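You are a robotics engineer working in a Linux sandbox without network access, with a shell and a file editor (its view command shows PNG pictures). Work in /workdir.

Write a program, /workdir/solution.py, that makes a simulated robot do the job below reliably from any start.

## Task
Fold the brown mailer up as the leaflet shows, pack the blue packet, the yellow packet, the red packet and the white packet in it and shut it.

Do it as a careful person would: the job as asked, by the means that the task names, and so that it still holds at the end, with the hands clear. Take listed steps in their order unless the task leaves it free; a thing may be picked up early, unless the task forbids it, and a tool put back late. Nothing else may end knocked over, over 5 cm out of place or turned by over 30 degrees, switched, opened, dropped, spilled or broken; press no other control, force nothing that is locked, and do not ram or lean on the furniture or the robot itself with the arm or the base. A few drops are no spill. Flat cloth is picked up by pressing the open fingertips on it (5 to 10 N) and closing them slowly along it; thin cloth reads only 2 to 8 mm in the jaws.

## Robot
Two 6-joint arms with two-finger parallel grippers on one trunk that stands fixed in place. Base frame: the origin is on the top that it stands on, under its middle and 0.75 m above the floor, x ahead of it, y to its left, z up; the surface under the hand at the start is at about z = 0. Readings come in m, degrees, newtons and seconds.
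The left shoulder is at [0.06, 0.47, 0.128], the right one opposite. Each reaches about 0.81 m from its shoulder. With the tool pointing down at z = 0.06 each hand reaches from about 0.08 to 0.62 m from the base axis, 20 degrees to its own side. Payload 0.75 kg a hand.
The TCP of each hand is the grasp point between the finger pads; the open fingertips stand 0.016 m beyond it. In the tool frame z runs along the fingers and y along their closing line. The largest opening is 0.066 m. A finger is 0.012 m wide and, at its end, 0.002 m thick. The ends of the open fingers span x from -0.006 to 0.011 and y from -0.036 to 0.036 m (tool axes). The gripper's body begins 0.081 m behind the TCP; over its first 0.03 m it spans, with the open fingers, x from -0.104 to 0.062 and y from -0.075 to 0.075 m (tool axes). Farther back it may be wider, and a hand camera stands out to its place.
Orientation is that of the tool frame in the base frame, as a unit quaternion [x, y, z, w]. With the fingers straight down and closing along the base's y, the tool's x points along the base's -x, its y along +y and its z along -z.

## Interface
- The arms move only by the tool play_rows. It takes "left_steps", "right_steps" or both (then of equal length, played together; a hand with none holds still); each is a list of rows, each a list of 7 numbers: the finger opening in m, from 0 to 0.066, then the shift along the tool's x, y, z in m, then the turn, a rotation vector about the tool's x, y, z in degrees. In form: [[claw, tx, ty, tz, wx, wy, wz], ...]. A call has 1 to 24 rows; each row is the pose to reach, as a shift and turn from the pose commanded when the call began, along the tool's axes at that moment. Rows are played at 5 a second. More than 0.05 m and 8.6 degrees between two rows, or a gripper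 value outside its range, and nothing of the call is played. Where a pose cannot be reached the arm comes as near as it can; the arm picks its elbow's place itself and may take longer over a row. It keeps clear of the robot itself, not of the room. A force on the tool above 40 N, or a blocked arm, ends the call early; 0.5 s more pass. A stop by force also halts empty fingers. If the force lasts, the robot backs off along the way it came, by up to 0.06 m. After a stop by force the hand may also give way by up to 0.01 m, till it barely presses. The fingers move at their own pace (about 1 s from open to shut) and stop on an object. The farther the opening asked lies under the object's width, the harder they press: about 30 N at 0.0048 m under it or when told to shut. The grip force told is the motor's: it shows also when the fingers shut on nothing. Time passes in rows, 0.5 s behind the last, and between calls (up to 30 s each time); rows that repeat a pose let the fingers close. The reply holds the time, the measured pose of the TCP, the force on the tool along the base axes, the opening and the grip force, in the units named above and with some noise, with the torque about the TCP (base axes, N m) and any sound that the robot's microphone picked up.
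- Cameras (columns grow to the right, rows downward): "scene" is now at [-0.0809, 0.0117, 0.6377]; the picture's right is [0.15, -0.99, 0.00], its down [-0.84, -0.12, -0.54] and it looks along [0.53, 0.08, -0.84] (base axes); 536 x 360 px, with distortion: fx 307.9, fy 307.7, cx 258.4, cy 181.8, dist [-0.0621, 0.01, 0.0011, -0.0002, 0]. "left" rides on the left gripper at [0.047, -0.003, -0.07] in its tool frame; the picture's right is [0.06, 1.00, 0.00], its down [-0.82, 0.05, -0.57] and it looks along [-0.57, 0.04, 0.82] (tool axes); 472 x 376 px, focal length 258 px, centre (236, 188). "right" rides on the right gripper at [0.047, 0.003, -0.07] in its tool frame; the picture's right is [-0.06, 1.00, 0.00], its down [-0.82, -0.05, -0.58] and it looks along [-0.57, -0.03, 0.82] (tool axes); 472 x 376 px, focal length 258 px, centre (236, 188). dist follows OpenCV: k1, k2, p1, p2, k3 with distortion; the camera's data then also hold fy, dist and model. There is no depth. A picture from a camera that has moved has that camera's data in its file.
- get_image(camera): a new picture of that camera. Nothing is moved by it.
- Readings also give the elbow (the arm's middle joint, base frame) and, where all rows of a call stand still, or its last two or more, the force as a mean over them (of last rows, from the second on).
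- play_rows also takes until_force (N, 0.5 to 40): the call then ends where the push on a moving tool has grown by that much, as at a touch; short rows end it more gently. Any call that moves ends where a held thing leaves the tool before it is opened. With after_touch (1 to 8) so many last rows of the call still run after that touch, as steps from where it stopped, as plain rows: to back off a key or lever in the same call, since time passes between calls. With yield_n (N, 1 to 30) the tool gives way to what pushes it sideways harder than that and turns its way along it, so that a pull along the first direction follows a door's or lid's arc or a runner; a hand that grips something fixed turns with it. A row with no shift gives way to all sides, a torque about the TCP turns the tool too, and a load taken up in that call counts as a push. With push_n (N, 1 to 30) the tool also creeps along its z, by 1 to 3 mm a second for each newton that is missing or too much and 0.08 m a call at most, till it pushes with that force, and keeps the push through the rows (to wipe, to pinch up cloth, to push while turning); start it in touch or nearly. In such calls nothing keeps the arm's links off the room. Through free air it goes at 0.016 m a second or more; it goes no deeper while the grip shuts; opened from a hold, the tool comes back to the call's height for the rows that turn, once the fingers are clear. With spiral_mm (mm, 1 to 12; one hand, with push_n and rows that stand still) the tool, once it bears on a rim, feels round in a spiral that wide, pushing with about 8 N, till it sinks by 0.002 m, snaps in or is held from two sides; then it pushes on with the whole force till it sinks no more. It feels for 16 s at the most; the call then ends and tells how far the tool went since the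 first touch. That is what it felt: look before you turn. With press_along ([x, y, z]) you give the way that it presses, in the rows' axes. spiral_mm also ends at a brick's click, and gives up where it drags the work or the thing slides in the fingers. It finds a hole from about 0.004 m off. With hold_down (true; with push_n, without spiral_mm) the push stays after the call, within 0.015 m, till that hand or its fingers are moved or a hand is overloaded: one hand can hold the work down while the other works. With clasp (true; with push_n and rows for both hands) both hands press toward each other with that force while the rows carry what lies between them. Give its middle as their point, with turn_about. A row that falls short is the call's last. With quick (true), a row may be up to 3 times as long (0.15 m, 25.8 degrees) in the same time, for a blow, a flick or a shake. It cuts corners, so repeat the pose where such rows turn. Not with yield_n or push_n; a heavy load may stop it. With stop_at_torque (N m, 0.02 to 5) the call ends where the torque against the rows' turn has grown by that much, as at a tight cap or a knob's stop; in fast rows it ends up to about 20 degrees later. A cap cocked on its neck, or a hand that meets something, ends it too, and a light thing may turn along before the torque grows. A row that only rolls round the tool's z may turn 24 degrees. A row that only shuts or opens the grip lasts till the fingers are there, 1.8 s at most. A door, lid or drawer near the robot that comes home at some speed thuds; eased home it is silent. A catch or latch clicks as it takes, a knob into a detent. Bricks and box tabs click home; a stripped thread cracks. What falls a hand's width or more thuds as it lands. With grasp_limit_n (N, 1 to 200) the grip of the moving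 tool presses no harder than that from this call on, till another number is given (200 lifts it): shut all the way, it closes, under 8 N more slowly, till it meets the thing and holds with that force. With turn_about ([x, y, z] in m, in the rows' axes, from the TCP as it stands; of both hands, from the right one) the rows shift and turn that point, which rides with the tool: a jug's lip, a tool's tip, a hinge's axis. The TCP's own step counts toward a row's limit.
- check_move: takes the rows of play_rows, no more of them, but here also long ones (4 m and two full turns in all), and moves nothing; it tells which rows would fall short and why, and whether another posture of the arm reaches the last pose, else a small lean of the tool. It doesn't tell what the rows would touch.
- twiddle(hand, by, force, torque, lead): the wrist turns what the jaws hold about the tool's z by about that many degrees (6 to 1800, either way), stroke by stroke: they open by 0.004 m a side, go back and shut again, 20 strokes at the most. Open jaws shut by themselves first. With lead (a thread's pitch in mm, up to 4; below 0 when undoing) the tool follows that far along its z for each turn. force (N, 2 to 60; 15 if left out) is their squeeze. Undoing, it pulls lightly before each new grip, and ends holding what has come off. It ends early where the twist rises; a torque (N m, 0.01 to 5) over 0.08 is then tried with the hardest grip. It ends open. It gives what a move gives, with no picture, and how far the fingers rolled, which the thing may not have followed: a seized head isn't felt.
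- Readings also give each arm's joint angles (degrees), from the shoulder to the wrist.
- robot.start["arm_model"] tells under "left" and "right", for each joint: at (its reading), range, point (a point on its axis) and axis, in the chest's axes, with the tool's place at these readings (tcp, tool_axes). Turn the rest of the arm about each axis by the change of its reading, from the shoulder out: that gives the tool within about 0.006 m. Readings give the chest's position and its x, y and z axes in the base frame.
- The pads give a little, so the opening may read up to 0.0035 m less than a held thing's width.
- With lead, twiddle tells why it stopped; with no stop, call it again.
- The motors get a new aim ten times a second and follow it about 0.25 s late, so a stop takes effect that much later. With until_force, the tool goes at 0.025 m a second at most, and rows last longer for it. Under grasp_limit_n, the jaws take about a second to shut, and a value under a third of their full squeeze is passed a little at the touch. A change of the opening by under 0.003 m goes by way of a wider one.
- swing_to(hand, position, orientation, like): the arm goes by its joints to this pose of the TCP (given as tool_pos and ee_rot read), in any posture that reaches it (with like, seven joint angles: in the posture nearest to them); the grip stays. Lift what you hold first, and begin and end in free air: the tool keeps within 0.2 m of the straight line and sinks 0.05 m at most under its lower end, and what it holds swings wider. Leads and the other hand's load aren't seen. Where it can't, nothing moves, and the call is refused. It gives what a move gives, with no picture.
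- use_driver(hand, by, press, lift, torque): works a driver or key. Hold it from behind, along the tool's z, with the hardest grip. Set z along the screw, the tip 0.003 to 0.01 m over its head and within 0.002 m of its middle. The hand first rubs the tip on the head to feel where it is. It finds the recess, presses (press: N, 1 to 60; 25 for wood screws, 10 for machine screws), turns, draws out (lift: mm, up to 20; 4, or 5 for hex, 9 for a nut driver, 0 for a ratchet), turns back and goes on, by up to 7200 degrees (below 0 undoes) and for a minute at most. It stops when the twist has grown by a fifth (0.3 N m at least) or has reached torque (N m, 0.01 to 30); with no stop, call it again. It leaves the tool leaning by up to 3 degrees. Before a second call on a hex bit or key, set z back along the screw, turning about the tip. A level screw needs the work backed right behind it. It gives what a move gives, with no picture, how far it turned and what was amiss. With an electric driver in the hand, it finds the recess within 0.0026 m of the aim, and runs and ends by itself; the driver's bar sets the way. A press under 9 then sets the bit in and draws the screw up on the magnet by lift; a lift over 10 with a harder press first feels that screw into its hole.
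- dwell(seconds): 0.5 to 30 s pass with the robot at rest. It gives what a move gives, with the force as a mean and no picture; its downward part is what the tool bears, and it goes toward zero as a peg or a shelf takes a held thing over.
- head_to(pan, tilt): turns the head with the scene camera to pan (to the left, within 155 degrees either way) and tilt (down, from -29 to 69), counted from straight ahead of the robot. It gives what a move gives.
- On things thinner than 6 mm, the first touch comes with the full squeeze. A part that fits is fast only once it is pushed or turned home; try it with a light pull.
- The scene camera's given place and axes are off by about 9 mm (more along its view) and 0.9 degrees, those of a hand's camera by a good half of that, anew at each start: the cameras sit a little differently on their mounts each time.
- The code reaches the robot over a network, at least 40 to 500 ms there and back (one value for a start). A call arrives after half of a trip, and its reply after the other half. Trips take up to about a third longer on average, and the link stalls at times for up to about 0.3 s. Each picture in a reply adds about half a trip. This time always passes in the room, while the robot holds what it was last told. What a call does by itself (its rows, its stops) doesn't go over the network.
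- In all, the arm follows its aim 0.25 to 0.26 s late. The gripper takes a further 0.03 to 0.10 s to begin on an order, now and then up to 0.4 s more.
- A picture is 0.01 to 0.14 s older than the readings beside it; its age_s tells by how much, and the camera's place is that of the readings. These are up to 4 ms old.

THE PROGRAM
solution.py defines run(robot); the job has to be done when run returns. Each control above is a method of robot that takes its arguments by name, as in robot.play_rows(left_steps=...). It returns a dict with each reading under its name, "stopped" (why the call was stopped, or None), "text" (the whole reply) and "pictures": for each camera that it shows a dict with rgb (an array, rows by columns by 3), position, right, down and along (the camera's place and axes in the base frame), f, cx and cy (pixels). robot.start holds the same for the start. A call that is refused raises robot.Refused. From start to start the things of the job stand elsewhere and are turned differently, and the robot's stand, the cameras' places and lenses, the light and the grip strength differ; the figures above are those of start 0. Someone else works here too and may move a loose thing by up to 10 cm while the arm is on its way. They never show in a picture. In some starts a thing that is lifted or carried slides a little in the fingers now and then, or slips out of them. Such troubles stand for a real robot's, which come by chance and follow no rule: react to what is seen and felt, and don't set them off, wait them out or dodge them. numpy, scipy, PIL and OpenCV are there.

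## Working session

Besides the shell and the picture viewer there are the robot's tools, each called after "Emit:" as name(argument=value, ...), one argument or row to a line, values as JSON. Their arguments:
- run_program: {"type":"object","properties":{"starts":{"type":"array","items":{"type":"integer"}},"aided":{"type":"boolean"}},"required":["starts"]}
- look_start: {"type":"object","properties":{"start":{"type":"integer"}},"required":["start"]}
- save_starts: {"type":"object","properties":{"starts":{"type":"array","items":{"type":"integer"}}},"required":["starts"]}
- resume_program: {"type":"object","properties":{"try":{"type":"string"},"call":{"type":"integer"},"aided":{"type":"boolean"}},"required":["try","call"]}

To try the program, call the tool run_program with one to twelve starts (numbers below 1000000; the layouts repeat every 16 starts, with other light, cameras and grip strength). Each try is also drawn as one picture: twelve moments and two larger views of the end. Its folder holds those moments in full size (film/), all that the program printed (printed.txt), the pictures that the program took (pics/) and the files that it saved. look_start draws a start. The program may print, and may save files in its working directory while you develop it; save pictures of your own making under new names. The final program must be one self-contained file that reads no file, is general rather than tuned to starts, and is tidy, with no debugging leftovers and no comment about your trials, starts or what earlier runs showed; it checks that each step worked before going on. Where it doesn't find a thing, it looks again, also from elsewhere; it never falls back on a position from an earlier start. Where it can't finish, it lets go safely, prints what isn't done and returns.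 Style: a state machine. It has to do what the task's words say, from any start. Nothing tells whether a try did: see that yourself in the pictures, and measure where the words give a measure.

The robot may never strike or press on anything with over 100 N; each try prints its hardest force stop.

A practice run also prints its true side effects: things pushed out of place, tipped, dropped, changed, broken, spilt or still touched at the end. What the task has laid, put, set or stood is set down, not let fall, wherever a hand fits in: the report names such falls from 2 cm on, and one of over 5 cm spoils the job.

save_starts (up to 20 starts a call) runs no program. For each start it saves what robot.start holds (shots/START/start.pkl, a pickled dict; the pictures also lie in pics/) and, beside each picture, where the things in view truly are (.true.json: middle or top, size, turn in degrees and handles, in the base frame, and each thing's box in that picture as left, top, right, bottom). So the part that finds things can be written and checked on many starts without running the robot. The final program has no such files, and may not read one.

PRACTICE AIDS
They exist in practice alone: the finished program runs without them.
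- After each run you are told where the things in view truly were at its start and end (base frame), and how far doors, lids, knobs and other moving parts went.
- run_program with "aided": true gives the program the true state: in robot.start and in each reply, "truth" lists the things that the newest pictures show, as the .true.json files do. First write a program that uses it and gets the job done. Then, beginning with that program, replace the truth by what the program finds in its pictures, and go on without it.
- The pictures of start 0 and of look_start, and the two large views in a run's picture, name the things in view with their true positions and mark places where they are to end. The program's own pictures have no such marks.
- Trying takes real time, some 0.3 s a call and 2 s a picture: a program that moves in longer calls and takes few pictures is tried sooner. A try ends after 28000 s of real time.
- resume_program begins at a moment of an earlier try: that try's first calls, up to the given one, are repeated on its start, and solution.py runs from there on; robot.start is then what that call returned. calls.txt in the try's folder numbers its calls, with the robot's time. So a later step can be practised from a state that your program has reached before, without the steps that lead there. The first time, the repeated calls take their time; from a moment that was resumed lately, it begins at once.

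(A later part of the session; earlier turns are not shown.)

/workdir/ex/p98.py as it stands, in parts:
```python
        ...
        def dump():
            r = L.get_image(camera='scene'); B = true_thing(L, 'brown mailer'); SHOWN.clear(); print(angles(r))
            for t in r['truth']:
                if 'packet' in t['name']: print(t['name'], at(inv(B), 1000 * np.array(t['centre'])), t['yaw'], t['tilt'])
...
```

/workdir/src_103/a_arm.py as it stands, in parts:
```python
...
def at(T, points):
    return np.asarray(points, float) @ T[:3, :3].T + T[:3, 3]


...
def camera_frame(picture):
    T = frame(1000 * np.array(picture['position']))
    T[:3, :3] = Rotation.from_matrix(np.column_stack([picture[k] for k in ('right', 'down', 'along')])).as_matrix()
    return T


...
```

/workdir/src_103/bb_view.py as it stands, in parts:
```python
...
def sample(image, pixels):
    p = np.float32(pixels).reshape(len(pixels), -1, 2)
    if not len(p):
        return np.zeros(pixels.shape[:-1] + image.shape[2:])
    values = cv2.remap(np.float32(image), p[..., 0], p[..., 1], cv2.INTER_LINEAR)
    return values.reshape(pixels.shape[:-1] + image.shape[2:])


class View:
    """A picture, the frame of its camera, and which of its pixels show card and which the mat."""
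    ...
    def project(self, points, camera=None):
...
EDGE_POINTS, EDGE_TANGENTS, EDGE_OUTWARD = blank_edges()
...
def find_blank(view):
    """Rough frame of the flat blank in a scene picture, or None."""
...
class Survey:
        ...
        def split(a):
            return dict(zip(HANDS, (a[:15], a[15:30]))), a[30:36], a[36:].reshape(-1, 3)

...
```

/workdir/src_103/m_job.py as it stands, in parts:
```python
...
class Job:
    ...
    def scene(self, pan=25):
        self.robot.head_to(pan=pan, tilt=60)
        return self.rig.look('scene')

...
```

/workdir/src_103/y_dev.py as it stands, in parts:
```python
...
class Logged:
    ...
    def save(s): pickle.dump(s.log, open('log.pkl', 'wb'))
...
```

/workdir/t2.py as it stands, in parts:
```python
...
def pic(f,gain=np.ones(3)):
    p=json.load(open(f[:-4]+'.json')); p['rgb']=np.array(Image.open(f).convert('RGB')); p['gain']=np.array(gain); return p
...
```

```bash
cd /workdir && cat src/d_fold.py src/y_dev.py mk.sh ex/p98.py re98.py
```

```text
# ---------------------------------------------------------------- holding the mailer

SLOT, WALL_CREASE, EAR_CREASE, SIDE_CREASE, EAR = 101.8, 66.5, 104.7, 108.0, 62.8


class Grip:
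    """A hand that holds the mailer; hold is its pose in the mailer's frame."""

    def __init__(self, rig, side, box, hold):
        self.rig, self.arm, self.side, self.box, self.hold = rig, hand_at(rig, side), side, box, hold

    def settle(self, box):
        """Notes where the mailer has come to lie in the hand."""
        self.hold, self.box = inv(box) @ self.box @ self.hold, box

    def bear(self, force):
        self.rig.move(self.arm, *map(self.lift, (7, 4, 2, 1)), Step(self.lift(0), None, -Z * force), speed=40)


class SlotGrip(Grip):
    """The left hand pinches the flat floor between two of its slots, which the fingertips' corners sink into."""

    def __init__(self, rig, box, side):
        arm, hold = rig.left, rot(Z, 90 - 90 * side) @ frame((SLOT, 0, CARD)) @ lean(0, 30) @ frame(-X * 8.4)
        hover(rig, arm, box @ hold, 62, 70)
        height = feel_down(rig, arm, box @ hold)
        aim = frame((arm.goal[:3, 3] - arm.tip) * (1, 1, 0) + Z * height) @ box
        vigour = np.interp(arm.q[4], (10, 25), (0.5, 1))  # a straight wrist makes the force read high
        for u in (0, -2, 2, -4, 4, -6, 6):
            def fingers(shift, gap, z=0):
                return Step(aim @ frame((u + shift * vigour, 0, z)) @ hold, gap, (z == 0) * -7 * vigour * Z)

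            rig.move(arm, raised(arm.goal, 4), fingers(0, 62, 5), WAIT, WAIT, fingers(0, 62, 1), fingers(0, 62),
                     fingers(2.5, 55), fingers(-2.5, 48), *[fingers(0, 38)] * 3, speed=30)
            if 40 < arm.width < 47:
                super().__init__(rig, -1, box, frame((u, 0, height)) @ hold)
                return
        raise Trouble('the fingertips missed the slots')

    def slide(self, goal):
        self.rig.move(self.arm, *[raised(blend(self.box, goal, t) @ self.hold, 2) for t in np.linspace(0, 1, 9)], speed=80, twist=3)
        self.box = goal

    def lift(self, height):
        return raised(self.box @ self.hold, height)

    def release(self):
        self.rig.move(self.arm, self.lift(0), Step(None, 54), WAIT, WAIT, self.lift(40))


class PanelGrip(Grip):
    """A hand grips a standing panel; edge is how far the card reaches out on that hand's side."""

    def __init__(self, rig, side, box, hold, edge, gap, level, thickness):
        super().__init__(rig, side, box, hold)
        self.edge = side * edge * X
        travel(rig, self.arm, backed(box @ hold, 70), gap, level)
        rig.move(self.arm, box @ hold, Step(None, 0), WAIT, WAIT)
        require(0.3 * thickness < self.arm.width < thickness + 4, f'the {self.arm.hand} hand missed the card')

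    def lift(self, height):
        """Tips the mailer over the edge on this hand's side, so that the other side rises."""
        return self.box @ frame(self.edge, Y * self.side * height / 6) @ frame(-self.edge) @ self.hold

    def carry(self, goal):
        self.rig.move(self.arm, raised(self.box @ self.hold, 12), raised(goal @ self.hold, 12), goal @ self.hold, speed=90, twist=3)
        self.box = goal

    def release(self):
        withdraw(self.rig, self.arm, 65, 40)
        retire(self.rig, self.box, self.side)


def hold_flap(rig, box, hinge):
    return PanelGrip(rig, -1, box, hinge @ rot(X, -90) @ tool(-1, (35, 0, 163), 180, 35, 180), 240, OPEN, 280, CARD)


def hold_side(rig, box, side):
    return PanelGrip(rig, side, box, tool(side, (EAR_CREASE, -18 + 10 * side, 34), 90, 15, -90), 110, 36, 110, 3 * CARD)


def hold_floor(rig, box, side, u=55, v=-6):
    press(rig, hand_at(rig, side), box @ tool(side, (u, v, CARD), 180, 25, -90), 110)


def leave_floor(rig, box, side):
    withdraw(rig, hand_at(rig, side), 130)
    retire(rig, box, side)


# ---------------------------------------------------------------- the front and back walls

def crease_moment(angle, length):
    """N mm that a fresh crease puts up against being folded that far."""
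    return 0.0167 * length * (min(angle, 15.5 + 0.447 * angle) + 9.7)


def wall_frame(end, angle):
    return frame((0, end * WALL_CREASE, CARD / 2), Z * (90 - 90 * end)) @ rot(X, angle)


def ear_grip(box, end, angle, reach=12, load=1.0, down=0):
    """Holding the right ear of a wall that stands at the angle, from the right and above."""
    skew = np.interp(angle, (0, 45, 90, 145), (0, 27, 33 - 5 * end, 25))
    bend = np.interp(angle, (0, 45, 90, 145), (55 - 5 * end, 38 - 7 * end, 0, -37))
    back, lever = np.array([end * cos(bend) * cos(skew), sin(skew), sin(bend) * cos(skew)]), 38
    across = unit(np.cross(back, Y))
    turn = np.eye(4)
    turn[:3, :3] = np.column_stack([np.cross(back, across), across, -back])
    wall = box @ wall_frame(end, angle)
    return Step(wall @ grip((end * EAR_CREASE, lever, 0) + reach * unit(back * (1, 0, 1)), turn), None,
                wall[:3, 2] * load * crease_moment(angle, 208) / lever - down * (wall[:3, 1] if angle > 90 else Z))


def get_under_ear(rig, lifter, end, height):
    """Slips one right finger under a wall's right ear while the other hand lifts the blank a little."""
    def scoop(reach):
        return lifter.box @ grip((EAR_CREASE + reach, end * (WALL_CREASE + 34), 4 + height / 8),
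                                 lean(180, 35 + 5 * end, 90 * end), -end * OPEN / 2)

    hover(rig, rig.right, scoop(EAR + 10), OPEN, 60)
    rig.play({lifter.arm: [lifter.lift(height)], rig.right: [scoop(EAR + 10)]}, speed=30)
    rig.move(rig.right, scoop(EAR - 14))


def reach_ear(rig, box, end, angle):
    """Comes up to the right ear of a wall that stands off the table already."""
    travel(rig, rig.right, ear_grip(box, end, angle, 100).pose, 26, 100)


def grasp_ear(rig, box, end, angle=0, reach=40):
    rig.move(rig.right, ear_grip(box, end, angle, reach).pose, Step(None, 14), ear_grip(box, end, angle).pose,
             Step(None, 0), WAIT, WAIT, speed=60)
    require(0.8 < rig.right.width < 6, 'the right hand missed the ear')


def roll_wall(rig, box, end, start, stop, **effort):
    angles = np.linspace(start, stop, int(abs(stop - start) / 12) + 2)
    rig.move(rig.right, *[ear_grip(box, end, a, **effort) for a in angles], twist=5)


def let_ear_go(rig, box, end):
    roll_wall(rig, box, end, 140, 76, load=0)
    withdraw(rig, rig.right, 75, 24)
    retire(rig, box, 1)


# ---------------------------------------------------------------- the ears and side walls

# Ear angle; the fingertips' distance from the ear's crease and from the floor; azimuth, tilt and housing.
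EAR_SWEEP = {1: np.array([(-34, 48, 26, 186, 56, 204), (10, 48, 16, 186, 56, 198), (60, 45, 16, 183, 54, 200),
                          (100, 43, 19, 160, 24, 239), (170, 43, 18, 102, 23, 241)]),
             -1: np.array([(-38, 48, 28, 182, 47, 180), (10, 48, 17, 194, 47, 180), (60, 45, 17, 196, 47, 180),
                           (100, 44, 18, 199, 33, 180), (170, 44, 16, 200, 26, 180)])}


def fold_ear(rig, box, side, end, wall):
    """Sweeps the ear almost flat against its wall with the shut fingers; it springs back to square."""
    def stylus(angle):
        radius, height, *turn = (np.interp(angle, EAR_SWEEP[end][:, 0], values) for values in EAR_SWEEP[end].T[1:])
        reach = (EAR_CREASE, height, 0) + at(rot(Y, -angle), (radius, 0, -6))
        return box @ tool(side, at(wall_frame(1, wall), reach) * (1, end, 1), *turn)

    arm = hand_at(rig, side)
    start = stylus(EAR_SWEEP[end][0, 0])
    travel(rig, arm, backed(start, 90) if end > 0 else raised(start, 75), SHUT, 100)
    rig.move(arm, start, *[stylus(a) for a in np.linspace(0, 174, 12)])
    rig.move(arm, *[stylus(a) for a in (150, 125, 100, 85)], raised(stylus(80), 80))


def view_side(rig, box, side, height):
    """A picture of one side of the mailer from close by."""
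    arm = hand_at(rig, side)
    travel(rig, arm, box @ tool(side, (160 + height / 3, 10, height), 195, 15, 195), OPEN, 100)
    return rig.look(arm.hand)


def side_scoop(box, side, u, z, tilt):
    return box @ tool(side, (u, -4, z), 180, tilt, 90, -OPEN / 2)


def get_under_side(rig, lifter, side):
    arm = hand_at(rig, side)
    outside, under = (side_scoop(lifter.box, side, u, 8, 38) for u in (252, 222))
    hover(rig, arm, outside, OPEN, 110)
    rig.play({lifter.arm: [lifter.lift(27)], arm: [outside]}, speed=30)
    rig.move(arm, under)


def raise_side(rig, box, side):
    """Lifts the whole side past upright with the finger that is under it; it sinks back half way."""
    def stylus(angle):
        u, _, z = at(frame((SIDE_CREASE, 0, CARD / 2), -Y * angle), (114, 0, -8))
        return side_scoop(box, side, u, z, 38 - angle / 11)

    arm = hand_at(rig, side)
    rig.move(arm, *[stylus(a) for a in np.linspace(12, 98, 8)])
    rig.move(arm, *[stylus(a) for a in (80, 60, 38)], side_scoop(box, side, 225, 100, 25))
    travel(rig, arm, REST[arm.hand])


def ear_rods(box, end, wall, height=0, force=0, roll=0):
    """The left fingers laid across the top of one left ear, or of both (end 0), while the walls stand at that angle.
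    A roll brings more of the force onto the back ear."""
    _, v, z = at(wall_frame(1, wall), (0, 53, 50))
    middle = 2 + (end * v if end else np.interp(wall, (72, 86), (2, 0)))
    pose = box @ tool(-1, (EAR_CREASE + 2, middle, z + height), 180, 62, 180) @ frame((-11, 0, 16), -Z * roll)
    return Step(pose, SHUT if end else min(2 * v - 6, OPEN), -Z * force)


def press_ears(rig, box):
    """Pushes the left ears down, which draws the front and back walls upright, and keeps them so."""
    hover(rig, rig.left, ear_rods(box, -1, 65, 5).pose, SHUT, 100)
    for end in (-1, 1):
        rig.move(rig.left, *[ear_rods(box, end, *p) for p in ((65, 10), (65, 0), (75, 0), (85, 0), (78, 15))], speed=70)
    rig.move(rig.left, ear_rods(box, 0, 72, 12), WAIT, WAIT, *[ear_rods(box, 0, a, 0, 9) for a in (72, 72, 72, 76, 80, 84)], speed=40)


def ease_front_ear(rig, box, wall, roll):
    """Lets the front wall sink back a little, out of the inner wall's way, while the back wall stays upright."""
    rig.move(rig.left, *[ear_rods(box @ frame(-2 * Y), 0, wall - 2.5, roll / 3, 7, roll + 5)] * 2, speed=30)


def square_ears(rig, box):
    """Nudges the left ears back in, so that they do not stand over the outer wall."""
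    outside, inside = (box @ tool(-1, (u, 0, 28), 180, 30, 180) for u in (150, 97))
    hover(rig, rig.left, outside, 40, 110)
    rig.move(rig.left, outside, inside, WAIT, outside)


# The tip of the inner finger, the hand's tilt and its opening. The pinch rises to lift the tabs over the floor.
HOOK = [(215, 65, 22, SHUT), (200, 65, 22, SHUT), (165, 97, 22, 20), (115, 105, 22, 40), (90, 86, 25, 40), (85, 71, 25, 35)]
CUP = [(150, 85, 25, OPEN), (110, 78, 25, OPEN), (90, 76, 25, 48), (85, 71, 25, 35)]  # for a side that is partly rolled already
CURL = [(85, 60, 20, 35), (87, 50, 10, 31), (86, 38, 0, 31), (84, 12, 0, 31)]
PINCH = [(94, 9, 0, 21), (100, 11, 0, 9), (103, 15, 0, 3), (103, 19, 0, 3)]


def astride_side(box, side, u, z, tilt, gap, force=0):
    return Step(box @ tool(side, (u, -4, z), 180, tilt, -90, -gap / 2), gap, -Z * force)


def curl_side(rig, box, side, curled):
    """Stands the outer wall up and rolls the inner one over the ears."""
    arm = hand_at(rig, side)
    path = [astride_side(box, side, *p) for p in (CUP if curled else HOOK)]
    travel(rig, arm, backed(path[0].pose, 50), path[0].gap, 110)
    rig.move(arm, *path, speed=80, twist=4)


def pinch_side(rig, box, side):
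    """Pinches the inner wall against the outer one, then strokes it down with a light grip, so that its tabs go into the slots."""
    def fingers(z, gap, force=0):
        return astride_side(box, side, EAR_CREASE - gap / 2, z, 0, gap, force)

    arm = hand_at(rig, side)
    rig.move(arm, *[astride_side(box, side, *p) for p in CURL], speed=40, twist=4)
    for _ in range(5):
        if arm.width > 10:
            rig.move(arm, *[astride_side(box, side, *p) for p in PINCH], WAIT, speed=25, twist=4)
    require(arm.width <= 10, 'the inner wall does not close')
    rig.move(arm, fingers(15, 3), *[fingers(15, 3, 18)] * 2, speed=25)
    rig.move(arm, *[fingers(15, 3, 18)] * 4, *[fingers(13, 3, 18)] * 4, speed=5, squeeze=12)
    rig.move(arm, fingers(12, 3), fingers(12, 9), fingers(12, 15), fingers(14, 26), fingers(90, 36), squeeze=12)


def seat_side(rig, box, side, slant=0):
    """Presses the inner edge of the rolled wall's top, so that its tabs sink fully into the floor.
    A slant to the front keeps the gripper's body off a folded tuck flap."""
    arm = hand_at(rig, side)
    for u in (102, 99):
        pose = box @ frame((0, -36 - slant / 3, 66), X * slant) @ tool(side, (u, 12, 0), 180, 0, 180)
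        hover(rig, arm, pose, 24, 80)
        rig.move(arm, pose, *[Step(pose, None, -20 * Z)] * 3, raised(pose, 20), speed=40)


import pickle, sys, os, traceback
np.set_printoptions(suppress=True, precision=1, linewidth=200)
class Logged:
    def __init__(s, robot):
        s._r = robot; s.start = s.last = robot.start; s.Refused = robot.Refused; s.log = [('start', {}, robot.start)]; s.said = s.extra = 0
        s.queue = []
    def __getattr__(s, n):
        def f(**kw):
            r = s.replayed(n) if s.queue else getattr(s._r, n)(**kw); s.log.append((n, kw, r)); s.last = r
            if r.get('stopped'): print('STOP', len(s.log) - 1, r['stopped'])
            for w in ('out of reach', 'click', 'thud'):
                if w in r['text'] and n != 'check_move' and s.said < 8: s.said += w == 'out of reach'; print('TEXT', len(s.log) - 1, [l[:200] for l in r['text'].split('\n') if w in l])
            return r
        return f
    def replayed(s, n): m, kw, r = s.queue.pop(0); assert m == n, (m, n); s.queue or (print('LIVE'), s._r.get_image(camera='scene')); return r
    def save(s): pickle.dump(s.log, open('log.pkl', 'wb'))
SHOWN = {}
TRUE = {}
def true_angles(r):
    o = {}; T = r.get('truth', []); M = [t for t in T if t['name'] == 'brown mailer']
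    for t in T:
        if M and t['name'].endswith(' ear'):
            ax = np.array(t['axis']); end = 1 if 'back' in t['name'] else -1; ax *= -end * (1 if 'right' in t['name'] else -1)
            o['bw' if end > 0 else 'fw'] = round(heading((end * ax @ rot(Z, M[0]['yaw'])[:3, 1], ax[2])))
    for t in T:
        if 'now' in t and 'mailer' in t['name']: o[''.join(w[0] for w in t['name'].split()[2:])] = t['now']
    return o
def angles(r):
    o = ['M%d,%d,%d/%d/%d' % (*[round(1000 * c) for c in t['centre']], t['yaw'], t['tilt']) for t in r.get('truth', []) if t['name'] == 'brown mailer']
    if o == SHOWN.get('M'): o = []
    elif o: SHOWN['M'] = list(o)
    for k, v in sorted(true_angles(r).items()):
        if abs(v - SHOWN.get(k, 0)) > 0.9: SHOWN[k] = v; o.append('%s=%.0f' % (k, v))
    return ' '.join(o)
def show(rig, tag, *arms):
    print(len(rig.robot.log) - 1, tag, *['%s e%.0f,%.0f,%.0f F%.0f,%.0f,%.0f w%.1f' % (a.hand[0], *a.tip - a.goal[:3, 3], *a.force, a.width) for a in arms], angles(rig.robot.last))
import inspect, time
STATES = 'find_things spread_blank clear_work_area raise_back_wall raise_front_wall fold_ears roll_right_wall roll_left_wall pack fold_left_wing fold_tuck_flap fold_right_wing shut_lid'.split()
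class Halt(Exception): pass
def short(n): return {'front': 'fw', 'back': 'bw', 'lid': 'l', 'flap': 'tf'}[n] if isinstance(n, str) else ' rl'[n[1]] + {'front ear': 'fe', 'back ear': 'be', 'outer': 'ow', 'top': 'wt', 'inner': 'iw', 'wing': 'lw'}[n[0]]
def xyz(T): return np.r_[T[:2, 3], heading(T[:3, 0])]
def true_thing(robot, name):
    for n, kw, r in robot.log[::-1]:
        for t in r.get('truth', []):
            if t['name'] == name: return flat(1000 * t['centre'][0], 1000 * t['centre'][1], t['yaw'])
class P(pickle.Pickler):
    def persistent_id(s, o): return 'r' if isinstance(o, Logged) else o.__name__ if isinstance(o, type) and globals().get(o.__name__) is o and o.__name__ not in ('Counter',) else None
class U(pickle.Unpickler):
    def persistent_load(s, i): return s.robot if i == 'r' else globals()[i]
def instrument(L, until):
    play, look = Rig.play, Mailer.look
    def play2(rig, paths, *a, **k):
        try: play(rig, paths, *a, **k)
        finally:
            f = sys._getframe(1); names = []
            while f and len(names) < 4: names.append(f.f_code.co_name); f = f.f_back
            names = [n for n in names if n != 'move']; show(rig, ' .' + '<'.join(names[:2] if names[0] in ('travel', 'withdraw', '__init__', 'carry', 'hover') else names[:1]), *paths)
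    def look2(m, *a, **k):
        try: return look(m, *a, **k)
        finally:
            T, A = true_thing(L, "brown mailer"), {k: v for n, kw, r in L.log for k, v in true_angles(r).items()}
            print(len(L.log) - 1, 'LOOK', sys._getframe(1).f_code.co_name, 'q%d' % getattr(m, 'quality', 0), '%d,%d,%d' % tuple(xyz(m.box)), '' if T is None else 'err %.1f,%.1f,%.1f' % tuple(wrap(xyz(m.box) - xyz(T))),
                  *['%s=%.0f' % (short(n), v) + ('(%.0f)' % A[short(n)] if short(n) in A else '') for n, v in m.angles.items() if (abs(v - A.get(short(n), v)) > (2 if n in ('back', 'lid') else 7) if A else abs(v) > 5 and n not in m.fixed)])
    insp = Mailer.inspect
    def insp2(m, view, expected):
        insp(m, view, expected); A = {k: v for n, kw, r in L.log for k, v in true_angles(r).items()}
        print(len(L.log) - 1, 'INSPECT', *['%s=%.0f(%.0f)' % (short(n), m.angles[n], A.get(short(n), -1)) for n in expected])
    lid = Mailer.inspect_lid
    def lid2(m, view): lid(m, view); print(len(L.log) - 1, 'INSPECT lid', m.angles['lid'])
    Mailer.inspect_lid = lid2
    Rig.play, Mailer.look, Mailer.inspect = play2, look2, insp2
    for name in STATES:
        def wrapped(job, name=name, f=getattr(Job, name), count=Counter()):
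            call = len(L.log) - 1 + L.extra; count[name] += 1; tag = name + (str(count[name]) if count[name] > 1 else '')
            P(open(tag + '.st', 'wb')).dump((job, call)); SHOWN.clear(); print(len(L.log) - 1, 'STATE', tag, 'call', call, angles(L.last))
            if name == until: raise Halt
            return f(job)
        wrapped.__name__ = name; setattr(Job, name, wrapped)
def run(robot):
    L = Logged(robot); sys.stdout = open('out.txt', 'w', buffering=1); instrument(L, UNTIL)
    try:
        if RESUME:
            u = U(open('/workdir/runs/' + RESUME + '.st', 'rb')); u.robot = L; job, call = u.load()
            old = pickle.load(open('/workdir/runs/' + RESUME.split('/')[0] + '/log.pkl', 'rb')); L.log = old[:call + 1]; L.last = L.log[-1][2]; L.queue = old[call + 1:UPTO + 1]
            if not hasattr(job.rig, 'gains'): job.packed = {}; job.rig.gains = {(v.arm.hand if v.arm else 'scene'): CARD_COLOUR / np.median(sample(v.picture['rgb'], m.pixels - 6 * m.normals), 0) for v, _, m in job.survey.sightings}
            job.find_things = getattr(job, RESUME.split('/')[1].rstrip('0123456789'))
        else: job = Job(L)
        main(job) if 'main' in globals() else job.run()
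    except Halt: pass
    except Exception as e: print('EXC', repr(e), [(f.name, f.lineno) for f in traceback.extract_tb(e.__traceback__)][1:])
    finally:
        SHOWN.clear(); B = true_thing(L, 'brown mailer')
        print('END', angles(L.last), *['%s %d,%d,%d' % (c[0], *xyz(inv(B) @ true_thing(L, c + ' packet'))) for c in COLOURS if B is not None and true_thing(L, c + ' packet') is not None]); L.save()
Arm.squeeze = 200
RESUME = UNTIL = None; UPTO = 0
#!/bin/bash
export LC_ALL=C
# mk.sh "python lines" : solution.py = sources + dev logger + settings (RESUME='run/state'; UNTIL='state'; TRIES=n; def main(job))
cat src/[a-y]*.py > solution.py; echo "$1" >> solution.py; python3 -m py_compile solution.py
def run(robot):
    L = Logged(robot); sys.stdout = open('out.txt', 'w', buffering=1); instrument(L, None)
    try:
        u = U(open('/workdir/runs/099_start90063/shut_lid.st', 'rb')); u.robot = L; job, call = u.load(); rig = job.rig
        def dump():
            r = L.get_image(camera='scene'); B = true_thing(L, 'brown mailer'); SHOWN.clear(); print(angles(r))
            for t in r['truth']:
                if 'packet' in t['name']: print(t['name'], at(inv(B), 1000 * np.array(t['centre'])), t['yaw'], t['tilt'])
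        print(robot.start['text'][:300]); dump()
        rig.take(L.dwell(seconds=0.5))
        for arm in rig.arms.values(): arm.resync(); arm.gap = min(arm.width, OPEN)
        probe(job, dump)
    except Exception as e: print('EXC', repr(e), [(f.name, f.lineno) for f in traceback.extract_tb(e.__traceback__)][1:])
    finally: L.save()
def probe(job, dump):
    rig, m = job.rig, job.mailer
    for arm in rig.arms.values(): rig.swing(arm, arm.pose)
    travel(rig, rig.left, REST['left']); dump()
    m.angles.update(lid=80, flap=95); box = m.look()
    travel(rig, rig.left, box @ tool(-1, (0, -50, 160), 180, 20, 180), 44)
    press_lid(rig, box); dump()
import sys,json,glob,pickle,numpy as np
from PIL import Image
import solution as S
from solution import *
def pic(run,n):
    p=json.load(open(f'runs/{run}/pics/{n}.json')); p['rgb']=np.array(Image.open(f'runs/{run}/pics/{n}.png').convert('RGB')); return p
class Fake:
    Refused=KeyError
    def __init__(s,run): s.run=run; s.n=None
    def get_image(s,camera): return {'pictures':{camera:pic(s.run,s.n)}}
def load(st,run):
    u=U(open(f'runs/{st}.st','rb')); u.robot=Fake(run); job,call=u.load(); return job,u.robot
def hand_view(job,F,n):
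    F.n=n; h=n.split('_')[1]; a=job.rig.arms[h]
    a.q=inverse(h,camera_frame(pic(F.run,n))@inv(a.mount)); return job.rig.look(h)
if __name__=='__main__':
    job,F=load('099_start90063/fold_right_wing','098_start90063'); m=job.mailer
    def lk(n,e=()):
        F.n=n; m.look(e); print(n,xyz(m.box),{k:round(m.angles[k]) for k in ('lid','flap',('wing',1),('wing',-1))})
    lk('501_scene',{'flap':57}); lk('510_scene',{('wing',1):0}); lk('513_scene'); lk('524_scene',{('wing',1):90}); lk('525_scene'); lk('529_scene')
    m.angles.update(lid=90,flap=88)
    for a,b,c,d in (('550_left','553_left','555_scene','559_scene'),('573_left','576_left','578_scene','582_scene')):
        for n in (a,b): m.inspect_lid(hand_view(job,F,n)); print(n,m.angles['lid'])
        lk(c); lk(d); m.angles.update(lid=90,flap=88)
```

```bash
cd /workdir && cat src/bc_track.py src/bd_table.py t2.py; ls runs/103_start120106/ runs/103_start120106/pics | head -120 | tr '\n' ' '
```

```text
# ---------------------------------------------------------------- the mailer while it is folded

CREASES = list(PANELS)[1:]
CLOSED_EDGES = {'floor': (0, 1, 2, 3), 'back': (1, 3), 'lid': (0, 1, 2, 3), 'outer': (1, 3), 'top': (0, 1, 2, 3)}


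def kind(name):
    return name if isinstance(name, str) else name[0]


def panel_edges():
    """Points round all panels: the panel's number, place, direction, outward normal, and whether the card is cut there."""
    rows = []
    for number, (name, panel) in enumerate(PANELS.items()):
        corners = np.array([(x, y, CARD / 2) for x, y in panel.outline])
        sense = np.sign(cv2.contourArea(np.float32(panel.outline), oriented=True))
        for k, ends in enumerate(zip(corners, np.roll(corners, -1, 0))):
            cut = k not in CLOSED_EDGES.get(kind(name), (4,) if name == 'front' else (len(corners) - 1,))
            rows += [(number, p, t, sense * np.cross(t, Z), cut and abs(p[0]) != 104) for p, t in zip(*along_edges(ends))]
    return [np.array(column) for column in zip(*rows)]


def panel_bounds():
    """Each panel as the space between lines in 16 directions."""
    directions = np.array([(cos(a), sin(a)) for a in np.arange(0, 360, 22.5)])
    return directions, np.array([(panel.outline @ directions.T).max(0) for panel in PANELS.values()])


RIM_PANEL, RIM_POINTS, RIM_TANGENTS, RIM_OUTWARD, RIM_CUT = panel_edges()
BOUND_DIRECTIONS, BOUNDS = panel_bounds()


def state_frames(state):
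    return np.array(list(panel_frames(flat(*state[:3]), dict(zip(CREASES, state[3:]))).values()))


def placed(frames, points):
    return np.einsum('nij,nj->ni', frames[:, :3, :3], points) + frames[:, :3, 3]


def crossings(frames, eye, points):
    """Where the sight lines to the points meet each panel: 1 is at the point, infinity nowhere."""
    back = inv(frames)
    start = (back[:, :3, :3] @ eye + back[:, :3, 3])[:, None]
    rays = (points - eye) @ back[:, :3, :3].transpose(0, 2, 1)
    t = (CARD / 2 - start[..., 2]) / (rays[..., 2] + 1e-9)
    hits = start[..., :2] + t[..., None] * rays[..., :2]
    return np.where(np.all(hits @ BOUND_DIRECTIONS.T <= BOUNDS[:, None], -1), t, np.inf)


class Sight:
    """Compares a scene picture with states of the mailer: x, y, yaw and the angles of its creases.

    The evidence is its outline against the background and, where card lies before card, the flutes in cut edges."""

    def __init__(self, view, hidden):
        self.view = view
        self.shown = np.array([name not in hidden for name in PANELS])[RIM_PANEL]
        self.tone = cv2.GaussianBlur(view.card - np.maximum(view.mat, view.pale), (0, 0), 1)
        self.warmth = cv2.GaussianBlur(view.rgb[..., 0] - view.rgb[..., 2], (0, 0), 0.7)
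        light = np.log(view.rgb[..., :2].sum(2) + 30)
        detail = np.abs(cv2.GaussianBlur(light, (0, 0), 0.6) - cv2.GaussianBlur(light, (0, 0), 1.4))
        within = cv2.erode(cv2.morphologyEx(view.card, cv2.MORPH_CLOSE, np.ones((5, 5))), np.ones((5, 5)))
        detail = cv2.GaussianBlur(detail, (0, 0), 1.0)
        self.detail = detail / np.median(detail[within > 0]) * within
        self.flutes = np.clip((self.detail - 4) / 3, -1, 1) * within

    def edges(self, state):
        """Model points, their pixels and normals, and which of them are outline and which inner cut edges."""
        view, frames = self.view, state_frames(state)
        own, eye = frames[RIM_PANEL], view.camera[:3, 3]
        points = placed(own, RIM_POINTS)
        aside = unit(np.cross(placed(own, RIM_POINTS + RIM_TANGENTS) - points, points - eye))
        outward = placed(own, RIM_POINTS + RIM_OUTWARD) - points
        aside *= np.where(np.sum(aside * outward, 1) < 0, -1, 1)[:, None]
        local = RIM_POINTS + np.outer(np.sign(np.sum(aside * own[:, :3, 2], 1)), Z * CARD / 2)
        others = np.arange(len(frames))[:, None] != RIM_PANEL
        outline = self.shown.copy()
        for gap in (6, 3, 0.3):
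            covered = np.isfinite(crossings(frames, eye, (placed(own, local) + gap * aside)[outline]))
            outline[outline] = ~(covered & others[:, outline]).any(0)
        inner = self.shown & RIM_CUT & ~outline & (np.sum(outward * unit(eye - points), 1) > 0.3)
        inner[inner] = (crossings(frames, eye, points[inner]) > 0.995).all(0)
        local[inner] = RIM_POINTS[inner]
        points = placed(own, local)
        pixels = view.project(points)
        return local, pixels, unit(view.project(points + aside) - pixels), outline, inner

    def score(self, state, shifts=np.zeros((1, 2))):
        _, pixels, normals, outline, inner = self.edges(state)
        within, without = (sample(self.tone, (pixels + side * 2.2 * normals)[outline] + shifts[:, None]) for side in (-1, 1))
        fits = np.maximum(within, 0) * np.maximum(-without, 0) + np.minimum(within, 0) - np.maximum(without, 0)
        return fits.sum(1) + (sample(self.flutes, pixels + shifts[:, None]) * inner).sum(1)

    def search_place(self, state, reach, leans):
        """Tries other places and turns, each with the back wall leaning by so much more or less."""
        shifts = np.array(list(itertools.product(np.arange(-reach, reach + 1, 2.0 if reach < 20 else 3.0), repeat=2)))
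        turned = [state + np.r_[0, 0, turn, [change * (name == 'back') for name in CREASES]]
                  for turn in np.arange(-reach, reach + 1, 4) / 2 for change in leans]
        scores = np.array([self.score(s, shifts) for s in turned])
        k, j = np.unravel_index(scores.argmax(), scores.shape)
        middle = np.r_[state[:2], 50]
        scale = self.view.project(middle + np.array([X, Y])) - self.view.project(middle)
        return np.r_[state[:2] + shifts[j] @ np.linalg.inv(scale), turned[k][2:]]

    def search_angle(self, state, name, angles):
        """Takes another angle for the crease only if that fits clearly better."""
        k = 3 + CREASES.index(name)
        tried = [np.r_[state[:k], a, state[k + 1:]] for a in np.r_[state[k], angles]]
        return max(tried, key=lambda s: self.score(s)[0] - min(abs(s[k] - state[k]) / 5, 4))

    def refine(self, state, spread):
        prior = state
        for reach in (6, 3, 2):
            local, pixels, normals, outline, inner = self.edges(state)
            n = normals[:, None]
            line = pixels[:, None] + np.arange(-reach, reach + .1, .25)[:, None] * n
            drop = sample(self.warmth, line - n) - sample(self.warmth, line + n)
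            drop *= (sample(self.tone, line - 2.5 * n) > .3) * (sample(self.tone, line + 3 * n) < -.5) * outline[:, None]
            detail = sample(self.detail, line)
            strength = drop / 3 + detail * (inner & (detail.min(1) > 0))[:, None]
            found = strength.max(1) > 4
            targets = line[np.arange(len(line)), strength.argmax(1)][found]
            weights = np.where(outline, 1, 0.4)[found]

            def errors(s):
                points = placed(state_frames(s)[RIM_PANEL[found]], local[found])
                e = np.sum((self.view.project(points) - targets) * normals[found], 1)
                return np.r_[weights * e / np.sqrt(1 + (e / reach * 3) ** 2), (s - prior) / spread]

            state = least_squares(errors, state, method='lm', max_nfev=4 * len(state), ftol=1e-3).x
        return state


LOCKED = {'front ear': 89.6, 'back ear': 89.6, 'outer': 89.6, 'top': 85, 'inner': 95}
LID_STATES = (90, 90), (80, 95), (70, 100), (62, 46), (54, 46), (44, 55), (32, 58), (20, 58), (8, 58)


class Mailer:
    """Where the mailer is and how far it is folded, kept up to date from scene pictures."""

    def __init__(self, rig, place):
        self.rig, self.box = rig, place
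        self.angles, self.fixed = dict.fromkeys(CREASES, 0.0), set()

    @property
    def hinge(self):
        return lid_frame(self.angles['back'], self.angles['lid'])

    def lock(self, side):
        """Notes that a side is finished. The first one settles the front wall, the second one the back wall too."""
        angles = {'back' if self.fixed else 'front': 86, **{(part, side): angle for part, angle in LOCKED.items()}}
        self.angles.update(angles)
        self.fixed.update(angles)

    @property
    def state(self):
        return np.r_[self.box[:2, 3], heading(self.box[:3, 0]), list(self.angles.values())]

    def sight(self, view):
        return Sight(view, [name for name in self.fixed if kind(name) in ('front ear', 'back ear', 'inner')])

    def inspect(self, view, expected):
        """Measures some creases in a hand camera's picture, where the scene camera cannot tell them."""
        self.angles.update(expected)
        sight, state = self.sight(view), self.state
        for _ in range(2):
            state = sight.search_place(state, 8, (0,))
            for name in expected:
                state = sight.search_angle(state, name, np.arange(-10, 112, 3))
        state = sight.refine(state, np.r_[3, 3, 1, [0.1 if name in self.fixed else 4 for name in CREASES]])
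        self.angles.update({name: state[3 + CREASES.index(name)] for name in expected})

    def inspect_lid(self, view):
        """Tells from the outline in a picture from the side whether the lid is shut, ajar, or has sprung open."""
        def fit(angles):
            state = np.r_[self.state[:3], [angles.get(name, 90) for name in CREASES]]
            for reach in (16, 8):
                state = sight.search_place(state, reach, (0,))
            state = sight.refine(state, np.r_[10, 10, 4, [0.1] * len(CREASES)])
            return sight.score(state)[0] / sight.edges(state)[3].sum()

        sight = self.sight(view)
        self.angles.update(max((dict(lid=lid, flap=flap) for lid, flap in LID_STATES), key=fit))

    def look(self, expected=()):
        """Measures the mailer anew. Creases with an expected angle, and the lid of the finished tray, may be anywhere."""
        self.angles.update(expected)
        loose = ['lid', *expected] if 'back' in self.fixed else expected
        sight, before = self.sight(self.rig.look('scene')), self.state
        leans = (0,) if self.fixed or self.angles['back'] < 8 else (-12, -8, -4, 0, 4, 8)
        found = []
        for state, handicap in ((before, 0), (sight.search_place(before, 60, (0,)), 12)):
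            for _ in range(2):
                state = sight.search_place(state, 8, leans)
                for name in loose:
                    state = sight.search_angle(state, name, np.arange(-20, 112, 3 if name == 'back' else 6))
            spread = [0.1 if name in self.fixed else 4 if abs(a) > 8 or name in loose else 0.4
                      for name, a in zip(CREASES, state[3:])]
            state = sight.refine(state, np.r_[30, 30, 10, spread])
            found.append((sight.score(state)[0] - handicap, state))
        score, state = max(found, key=lambda entry: entry[0])
        if score < 70:
            raise Trouble('the mailer cannot be made out')
        self.box, self.angles = flat(*state[:3]), dict(zip(CREASES, state[3:]))
        return self.box

    def recheck(self, *names):
        return self.look({name: self.angles[name] for name in names})


# ---------------------------------------------------------------- the table

COLOURS = ('blue', 'yellow', 'red', 'white')
PACKET, LABEL = np.array([65, 42, 16.]), np.array([59, 36, 16.])
CELL = 3.0
GROUND = np.stack(np.meshgrid(np.arange(-30, 720, CELL), np.arange(-390, 720, CELL), [0.], indexing='ij'), -1)[:, :, 0]


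def plan_of(view, image, height=0):
    """The image as it would look from straight above if all in it lay at that height."""
    points = GROUND + Z * height
    ahead = unit(points - view.camera[:3, 3]) @ view.camera[:3, 2] > 0.6
    return sample(image, view.project(points)) * ahead


def cell_of(point):
    return tuple(np.clip(np.int32(np.round((point[:2] - GROUND[0, 0, :2]) / CELL)), 0, np.array(GROUND.shape[:2]) - 1))


def rectangle(size):
    return np.array([(1, -1, 2), (1, 1, 2), (-1, 1, 2), (-1, -1, 2), (1, -1, 2)]) * size / 2


def grown(mask, distance):
    return cv2.distanceTransform(np.uint8(~mask), cv2.DIST_L2, 5) * CELL <= distance


def bare_mat(view):
    """Where nothing lies on the mat, not even a thing of its own hue."""
    green = cv2.GaussianBlur(view.rgb[..., 1], (0, 0), 0.7)
    usual = cv2.GaussianBlur(green * view.mat, (0, 0), 20) / (cv2.GaussianBlur(view.mat, (0, 0), 20) + 1e-6)
    return plan_of(view, view.mat * (green < 1.35 * usual)) > 0.6


def packet_colour(view, place):
    """The colour of the rim and the sides, judged against the white of the label."""
    def colours(*sizes):
        return sample(view.rgb, view.project(at(place, np.vstack([along_edges(rectangle(size), 2)[0] for size in sizes])))) + 8

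    r, g, b = (colours(PACKET - (2, 2, 0), PACKET - (0, 0, 7)) / np.percentile(colours(LABEL - (14, 14, 0)), 75, axis=0)).T
    tints = {'blue': b - np.maximum(r, g), 'red': r - 1.2 * g, 'yellow': g - np.abs(r - g) - 1.1 * b}
    strengths = {'white': 0.05, **{colour: np.percentile(tint, 75) for colour, tint in tints.items()}}
    return max(strengths, key=strengths.get)


def fit_packet(view, place, colour, shade=0):
    """Fits the edges of the label, or of all of the white packet. Returns the place and how well it fits, up to 1."""
    points, tangents = along_edges(rectangle(PACKET if colour == 'white' else LABEL), 3, 4)
    outward = np.cross(tangents, Z)
    if colour == 'white':
        points[np.sum((at(inv(place), view.camera[:3, 3]) - points) * outward, 1) > 0, 2] = shade
    light = np.log(cv2.morphologyEx(cv2.GaussianBlur(view.rgb.min(2), (0, 0), 0.6), cv2.MORPH_CLOSE, np.ones((3, 3))) + 30)
    scale = view.picture['f'] / np.linalg.norm(view.camera[:3, 3] - place[:3, 3])
    for reach in np.array([8, 4, 3]) * scale + 1:
        pixels, normals = view.normals(at(place, points), tangents @ place[:3, :3].T, outward @ place[:3, :3].T)
        n = normals[:, None]
        line = pixels[:, None] + np.linspace(-reach, reach, 41)[:, None] * n
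        drop = sample(light, line - max(scale, .7) * n) - sample(light, line + max(scale, .7) * n)
        found = drop.max(1) > 0.13
        if found.mean() < 0.5:
            return place, 0
        match = Match(points[found], line[np.arange(len(line)), drop.argmax(1)][found], normals[found])
        fit = least_squares(lambda a: np.r_[misfit(view, match, inv(place @ flat(*a[:3])) @ view.camera) + a[3],
                                            a / (30, 30, 30, 2)], np.zeros(4), loss='cauchy', f_scale=reach / 4)
        place = place @ flat(*fit.x[:3])
    oversize = max(abs(fit.x[3] - 0.5) - 0.6 - scale, 0) / scale
    return place, np.sum(np.abs(fit.fun[:-4]) < 1.2 * scale + .3) / len(points) - oversize / 5


def find_packets(view, guesses=(), shade=0):
    """The places of the packets in view, by colour. Guesses are further places to try; their sides are dark up to shade."""
    rgb = cv2.GaussianBlur(view.rgb, (0, 0), 0.7)
    white = np.float32((rgb.min(2) > 75) & (rgb.min(2) > 0.66 * rgb.max(2)))
    plan = cv2.morphologyEx(plan_of(view, white, PACKET[2]), cv2.MORPH_CLOSE, np.ones((5, 5)))
    around, yaws, scores = GROUND[:41, :41] - GROUND[20, 20], np.arange(0, 180, 10), []
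    for yaw in yaws:
        beyond = (np.abs(at(rot(Z, -yaw), around)) - LABEL / 2)[..., :2].max(2)
        label, ring = beyond < -1, (beyond > 4) & (beyond < 16)
        scores.append(cv2.filter2D(plan, -1, np.float32(label / label.sum() - ring / ring.sum())))
    scores, candidates, found = np.array(scores), list(guesses), []
    while scores.max() > 0.4 and len(candidates) < 18:
        k, i, j = np.unravel_index(scores.argmax(), scores.shape)
        candidates.append(flat(*GROUND[i, j, :2], yaws[k]))
        scores[:, np.linalg.norm(GROUND - GROUND[i, j], axis=2) < 38] = 0
    for place in candidates:
        colour = packet_colour(view, fit_packet(view, place, None)[0])
        starts = (0, 0, 0), (0, 0, -20), (0, 0, 20), (0, 0, 90), (-11, 0, 0), (11, 0, 0), (0, -9, 0), (0, 9, 0)
        place, share = max((fit_packet(view, place @ flat(*start), colour, shade) for start in starts), key=lambda fit: fit[1])
        found.append((share, colour, place))
    return {colour: place for share, colour, place in sorted(found, key=lambda entry: entry[0])
            if share > (0.77 if colour == 'white' else 0.7)}


LEAFLET = np.array([420, 193, 265.])


class Room:
    """What the hands must keep off: the wall behind the table, the leaflet's stand and the robot's own pole."""

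    def __init__(self, view):
        mat = plan_of(view, view.mat)
        self.wall = np.percentile(np.max(GROUND[..., 0] * (mat > .5), 0), 85) + 8
        tone = cv2.GaussianBlur(np.where(view.mat, -1, view.pale), (0, 0), 1.5)
        points, tangents = along_edges(np.array([(-.5, -.25, .5), (-.5, -.5, 0), (.2, -.5, 0)]) * LEAFLET, 12)
        outward = np.cross(tangents, unit(np.array([0, -LEAFLET[2], LEAFLET[1] / 2])))
        spots, best = np.array(list(itertools.product(range(400, 650, 5), range(-250, 100, 5), [0])))[:, None], -np.inf
        for yaw in range(-110, -69, 2):
            within, without = (sample(tone, view.project(at(rot(Z, yaw), points + band * outward) + spots)) for band in (-7, 7))
            scores = np.minimum(within, -without).mean(1)
            if scores.max() > best:
                best, self.leaflet = scores.max(), frame(spots[scores.argmax(), 0], Z * yaw)

    def clearance(self, points):
        u, v, z = np.abs(at(inv(self.leaflet), points)).T
        leaflet = np.maximum(u - LEAFLET[0] / 2, v - LEAFLET[1] / 2 * (1 - z / LEAFLET[2]))
        return min(leaflet.min(), self.wall - points[:, 0].max(), np.hypot(*points[:, :2].T).min() - 42)
import json,glob,numpy as np
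from PIL import Image
from solution import *
def pic(f,gain=np.ones(3)):
    p=json.load(open(f[:-4]+'.json')); p['rgb']=np.array(Image.open(f).convert('RGB')); p['gain']=np.array(gain); return p
if __name__=='__main__':
  rows=[]
  for f in sorted(glob.glob('runs/09[78]*/pics/000_scene.png')+glob.glob('runs/103*/pics/000_scene.png')+glob.glob('shots/*/pics/*scene.png')):
    for g in ((1,1,1),(1.12,1,.88)):
        p=pic(f,g); v=View(p,camera_frame(p)); B=find_blank(v)
        if B is not None: break
    if B is None: print('none',f); continue
    c=np.median(sample(p['rgb'],v.project(at(B,EDGE_POINTS-15*EDGE_OUTWARD))),0)
    rows.append((c[0]/c[2],c[0]/c[1],c[1]/c[2],c[0],f.split('/')[1]))
  rows.sort(); print(len(rows))
  for r in rows[:6]+rows[-3:]: print(np.round(r[:4],2),r[4])
  A=np.array([r[:4] for r in rows]); print(A.min(0),np.median(A,0),A.max(0),np.log(A).std(0))
runs/103_start120106/: calls.txt film film.png pics printed.txt solution.py  runs/103_start120106/pics: 000_left.json 000_left.png 000_right.json 000_right.png 000_scene.json 000_scene.png 004_scene.json 004_scene.png 007_left.json 007_left.png 010_left.json 010_left.png 012_left.json 012_left.png 015_left.json 015_left.png 017_left.json 017_left.png 019_left.json 019_left.png 024_right.json 024_right.png 026_right.json 026_right.png 029_right.json 029_right.png 031_right.json 031_right.png 034_right.json 034_right.png 036_right.json 036_right.png 040_scene.json 040_scene.png 042_scene.json 042_scene.png 045_scene.json 045_scene.png 048_scene.json 048_scene.png 050_left.json 050_left.png 064_scene.json 064_scene.png 067_scene.json 067_scene.png 069_right.json 069_right.png 084_scene.json 084_scene.png 086_scene.json 086_scene.png 100_scene.json 100_scene.png 103_scene.json 103_scene.png 106_left.json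 106_left.png 108_left.json 108_left.png 111_left.json 111_left.png 113_left.json 113_left.png 115_left.json 115_left.png 118_left.json 118_left.png 121_right.json 121_right.png 123_right.json 123_right.png 126_right.json 126_right.png 128_right.json 128_right.png 130_right.json 130_right.png 132_right.json 132_right.png 136_scene.json 136_scene.png 138_scene.json 138_scene.png 140_left.json 140_left.png 154_scene.json 154_scene.png 156_scene.json 156_scene.png 158_left.json 158_left.png 171_scene.json 171_scene.png 173_scene.json 173_scene.png 175_right.json 175_right.png 187_scene.json 187_scene.png 189_scene.json 189_scene.png 191_left.json 191_left.png 203_scene.json 203_scene.png 205_scene.json 205_scene.png 213_scene.json 213_scene.png 242_scene.json 
```

```bash
cd /workdir && sed -n 318,362p runs/103_start120106/calls.txt | cut -c1-220; cat runs/103_start120106/printed.txt; ls runs/103_start120106/film
```

```text
318 691.5 s play_rows
319 692.5 s play_rows
320 692.6 s get_image
321 698.3 s play_rows
322 700.6 s play_rows
323 702.8 s play_rows
324 705.1 s play_rows
325 706.3 s play_rows
326 711.8 s play_rows
327 711.9 s get_image
328 718.7 s play_rows
329 719.6 s play_rows
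330 721.5 s play_rows
331 724.3 s play_rows
332 727.8 s play_rows
333 728.9 s play_rows
334 729.0 s get_image
335 733.7 s play_rows
336 733.8 s get_image
337 742.5 s play_rows
338 746.6 s play_rows
339 747.7 s play_rows
340 750.7 s play_rows
341 753.1 s play_rows
342 754.8 s play_rows
343 757.4 s play_rows
344 760.3 s play_rows
345 762.9 s play_rows
346 763.7 s swing_to
347 764.7 s swing_to
348 765.8 s play_rows
349 766.6 s play_rows
350 769.3 s play_rows
351 770.7 s play_rows
352 771.6 s play_rows
353 774.2 s play_rows
354 776.4 s play_rows
355 777.6 s play_rows
356 779.9 s play_rows
357 781.7 s play_rows
358 782.5 s play_rows
359 785.6 s play_rows
360 786.5 s swing_to
361 787.3 s swing_to
362 787.4 s get_image
roll right wall: the tabs did not click into the floor
roll right wall: stopped in row 12 (right hand): the force on the tool passed its limit at 40 N (the readings are from after the stop); the commanded pose is now the measured one
roll right wall: stopped in row 12 (right hand): the force on the tool passed its limit at 47 N (the readings are from after the stop); the commanded pose is now the measured one
roll right wall: the tabs did not click into the floor
roll right wall: the tabs did not click into the floor
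roll right wall: stopped in row 12 (right hand): the force on the tool passed its limit at 40 N (the readings are from after the stop); the commanded pose is now the measured one
Not done: "roll right wall" and the steps after it. Packed: nothing.
00_0s.png
01_79s.png
02_167s.png
03_323s.png
04_431s.png
05_531s.png
06_678s.png
07_734s.png
08_838s.png
09_959s.png
10_1047s.png
11_1107s.png
```

```bash
cd /workdir && cat > t4.py <<'E'
import json,glob,numpy as np,sys
from multiprocessing import Pool
from t2 import *
def one(f):
    for g in ((1,1,1),(1.12,1,.88)):
        p=pic(f,g); v=View(p,camera_frame(p)); B=find_blank(v)
        if B is not None: break
    if B is None: return None
    c=np.median(sample(p['rgb'],v.project(at(B,EDGE_POINTS-15*EDGE_OUTWARD))),0)
    return (c[0]/c[1],c[1]/c[2],c[1],f)
if __name__=='__main__':
  R=[r for r in Pool(8).map(one,sorted(glob.glob('runs/09[4578]*/pics/000_scene.png')+glob.glob('runs/103*/pics/000_scene.png')+glob.glob('shots/*/pics/*scene.png'))) if r]
  A=np.array([r[:3] for r in R]); print(len(A),A.min(0),np.median(A,0),A.max(0),np.log(A).std(0),np.corrcoef(np.log(A[:,:2]).T)[0,1])
  import pickle; pickle.dump(R,open('casts.pkl','wb'))
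  for k in range(3):
    R.sort(key=lambda r:r[k]); print(k,[(*np.round(r[:3],2).tolist(),r[3].split('/')[1]) for r in R[:2]+R[-2:]])
E
nproc; time python3 t4.py
```

```text
2
59 [ 0.9744036  1.1666666 91.19922  ] [  1.214715    1.3635147 111.72705  ] [  1.3256435   1.4941406 151.74219  ] [0.04620238 0.04660438 0.12676753] 0.7843184685219683
0 [(0.9700000286102295, 1.1699999570846558, 122.83000183105469, '103_start120021'), (1.100000023841858, 1.2799999713897705, 98.26000213623047, '32'), (1.2799999713897705, 1.4199999570846558, 103.61000061035156, '097_start70068'), (1.3300000429153442, 1.4900000095367432, 104.41000366210938, '4')]
1 [(0.9700000286102295, 1.1699999570846558, 122.83000183105469, '103_start120021'), (1.1399999856948853, 1.2400000095367432, 105.05000305175781, '097_start70085'), (1.3300000429153442, 1.4900000095367432, 104.41000366210938, '4'), (1.2799999713897705, 1.4900000095367432, 101.5999984741211, '103_start120089')]
2 [(1.2300000190734863, 1.3899999856948853, 91.19999694824219, '7'), (1.2400000095367432, 1.3300000429153442, 93.76000213623047, '097_start70119'), (1.159999966621399, 1.2899999618530273, 143.89999389648438, '48'), (1.149999976158142, 1.340000033378601, 151.74000549316406, '098_start80063')]
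real	0m4.982s
user	0m9.071s
sys	0m0.305s
```

```bash
cd /workdir && ls runs/103_start120021/pics | grep png | head -8; python3 -c "
from PIL import Image
import glob
fs=sorted(glob.glob('runs/103_start120021/pics/*.png'))[:6]
W=Image.new('RGB',(536*3,376*2))
for i,f in enumerate(fs): W.paste(Image.open(f),(536*(i%3),376*(i//3)))
W.save('v/a.png')"
```

```text
000_left.png
000_right.png
000_scene.png
004_scene.png
006_scene.png
008_scene.png
014_scene.png
016_scene.png
```

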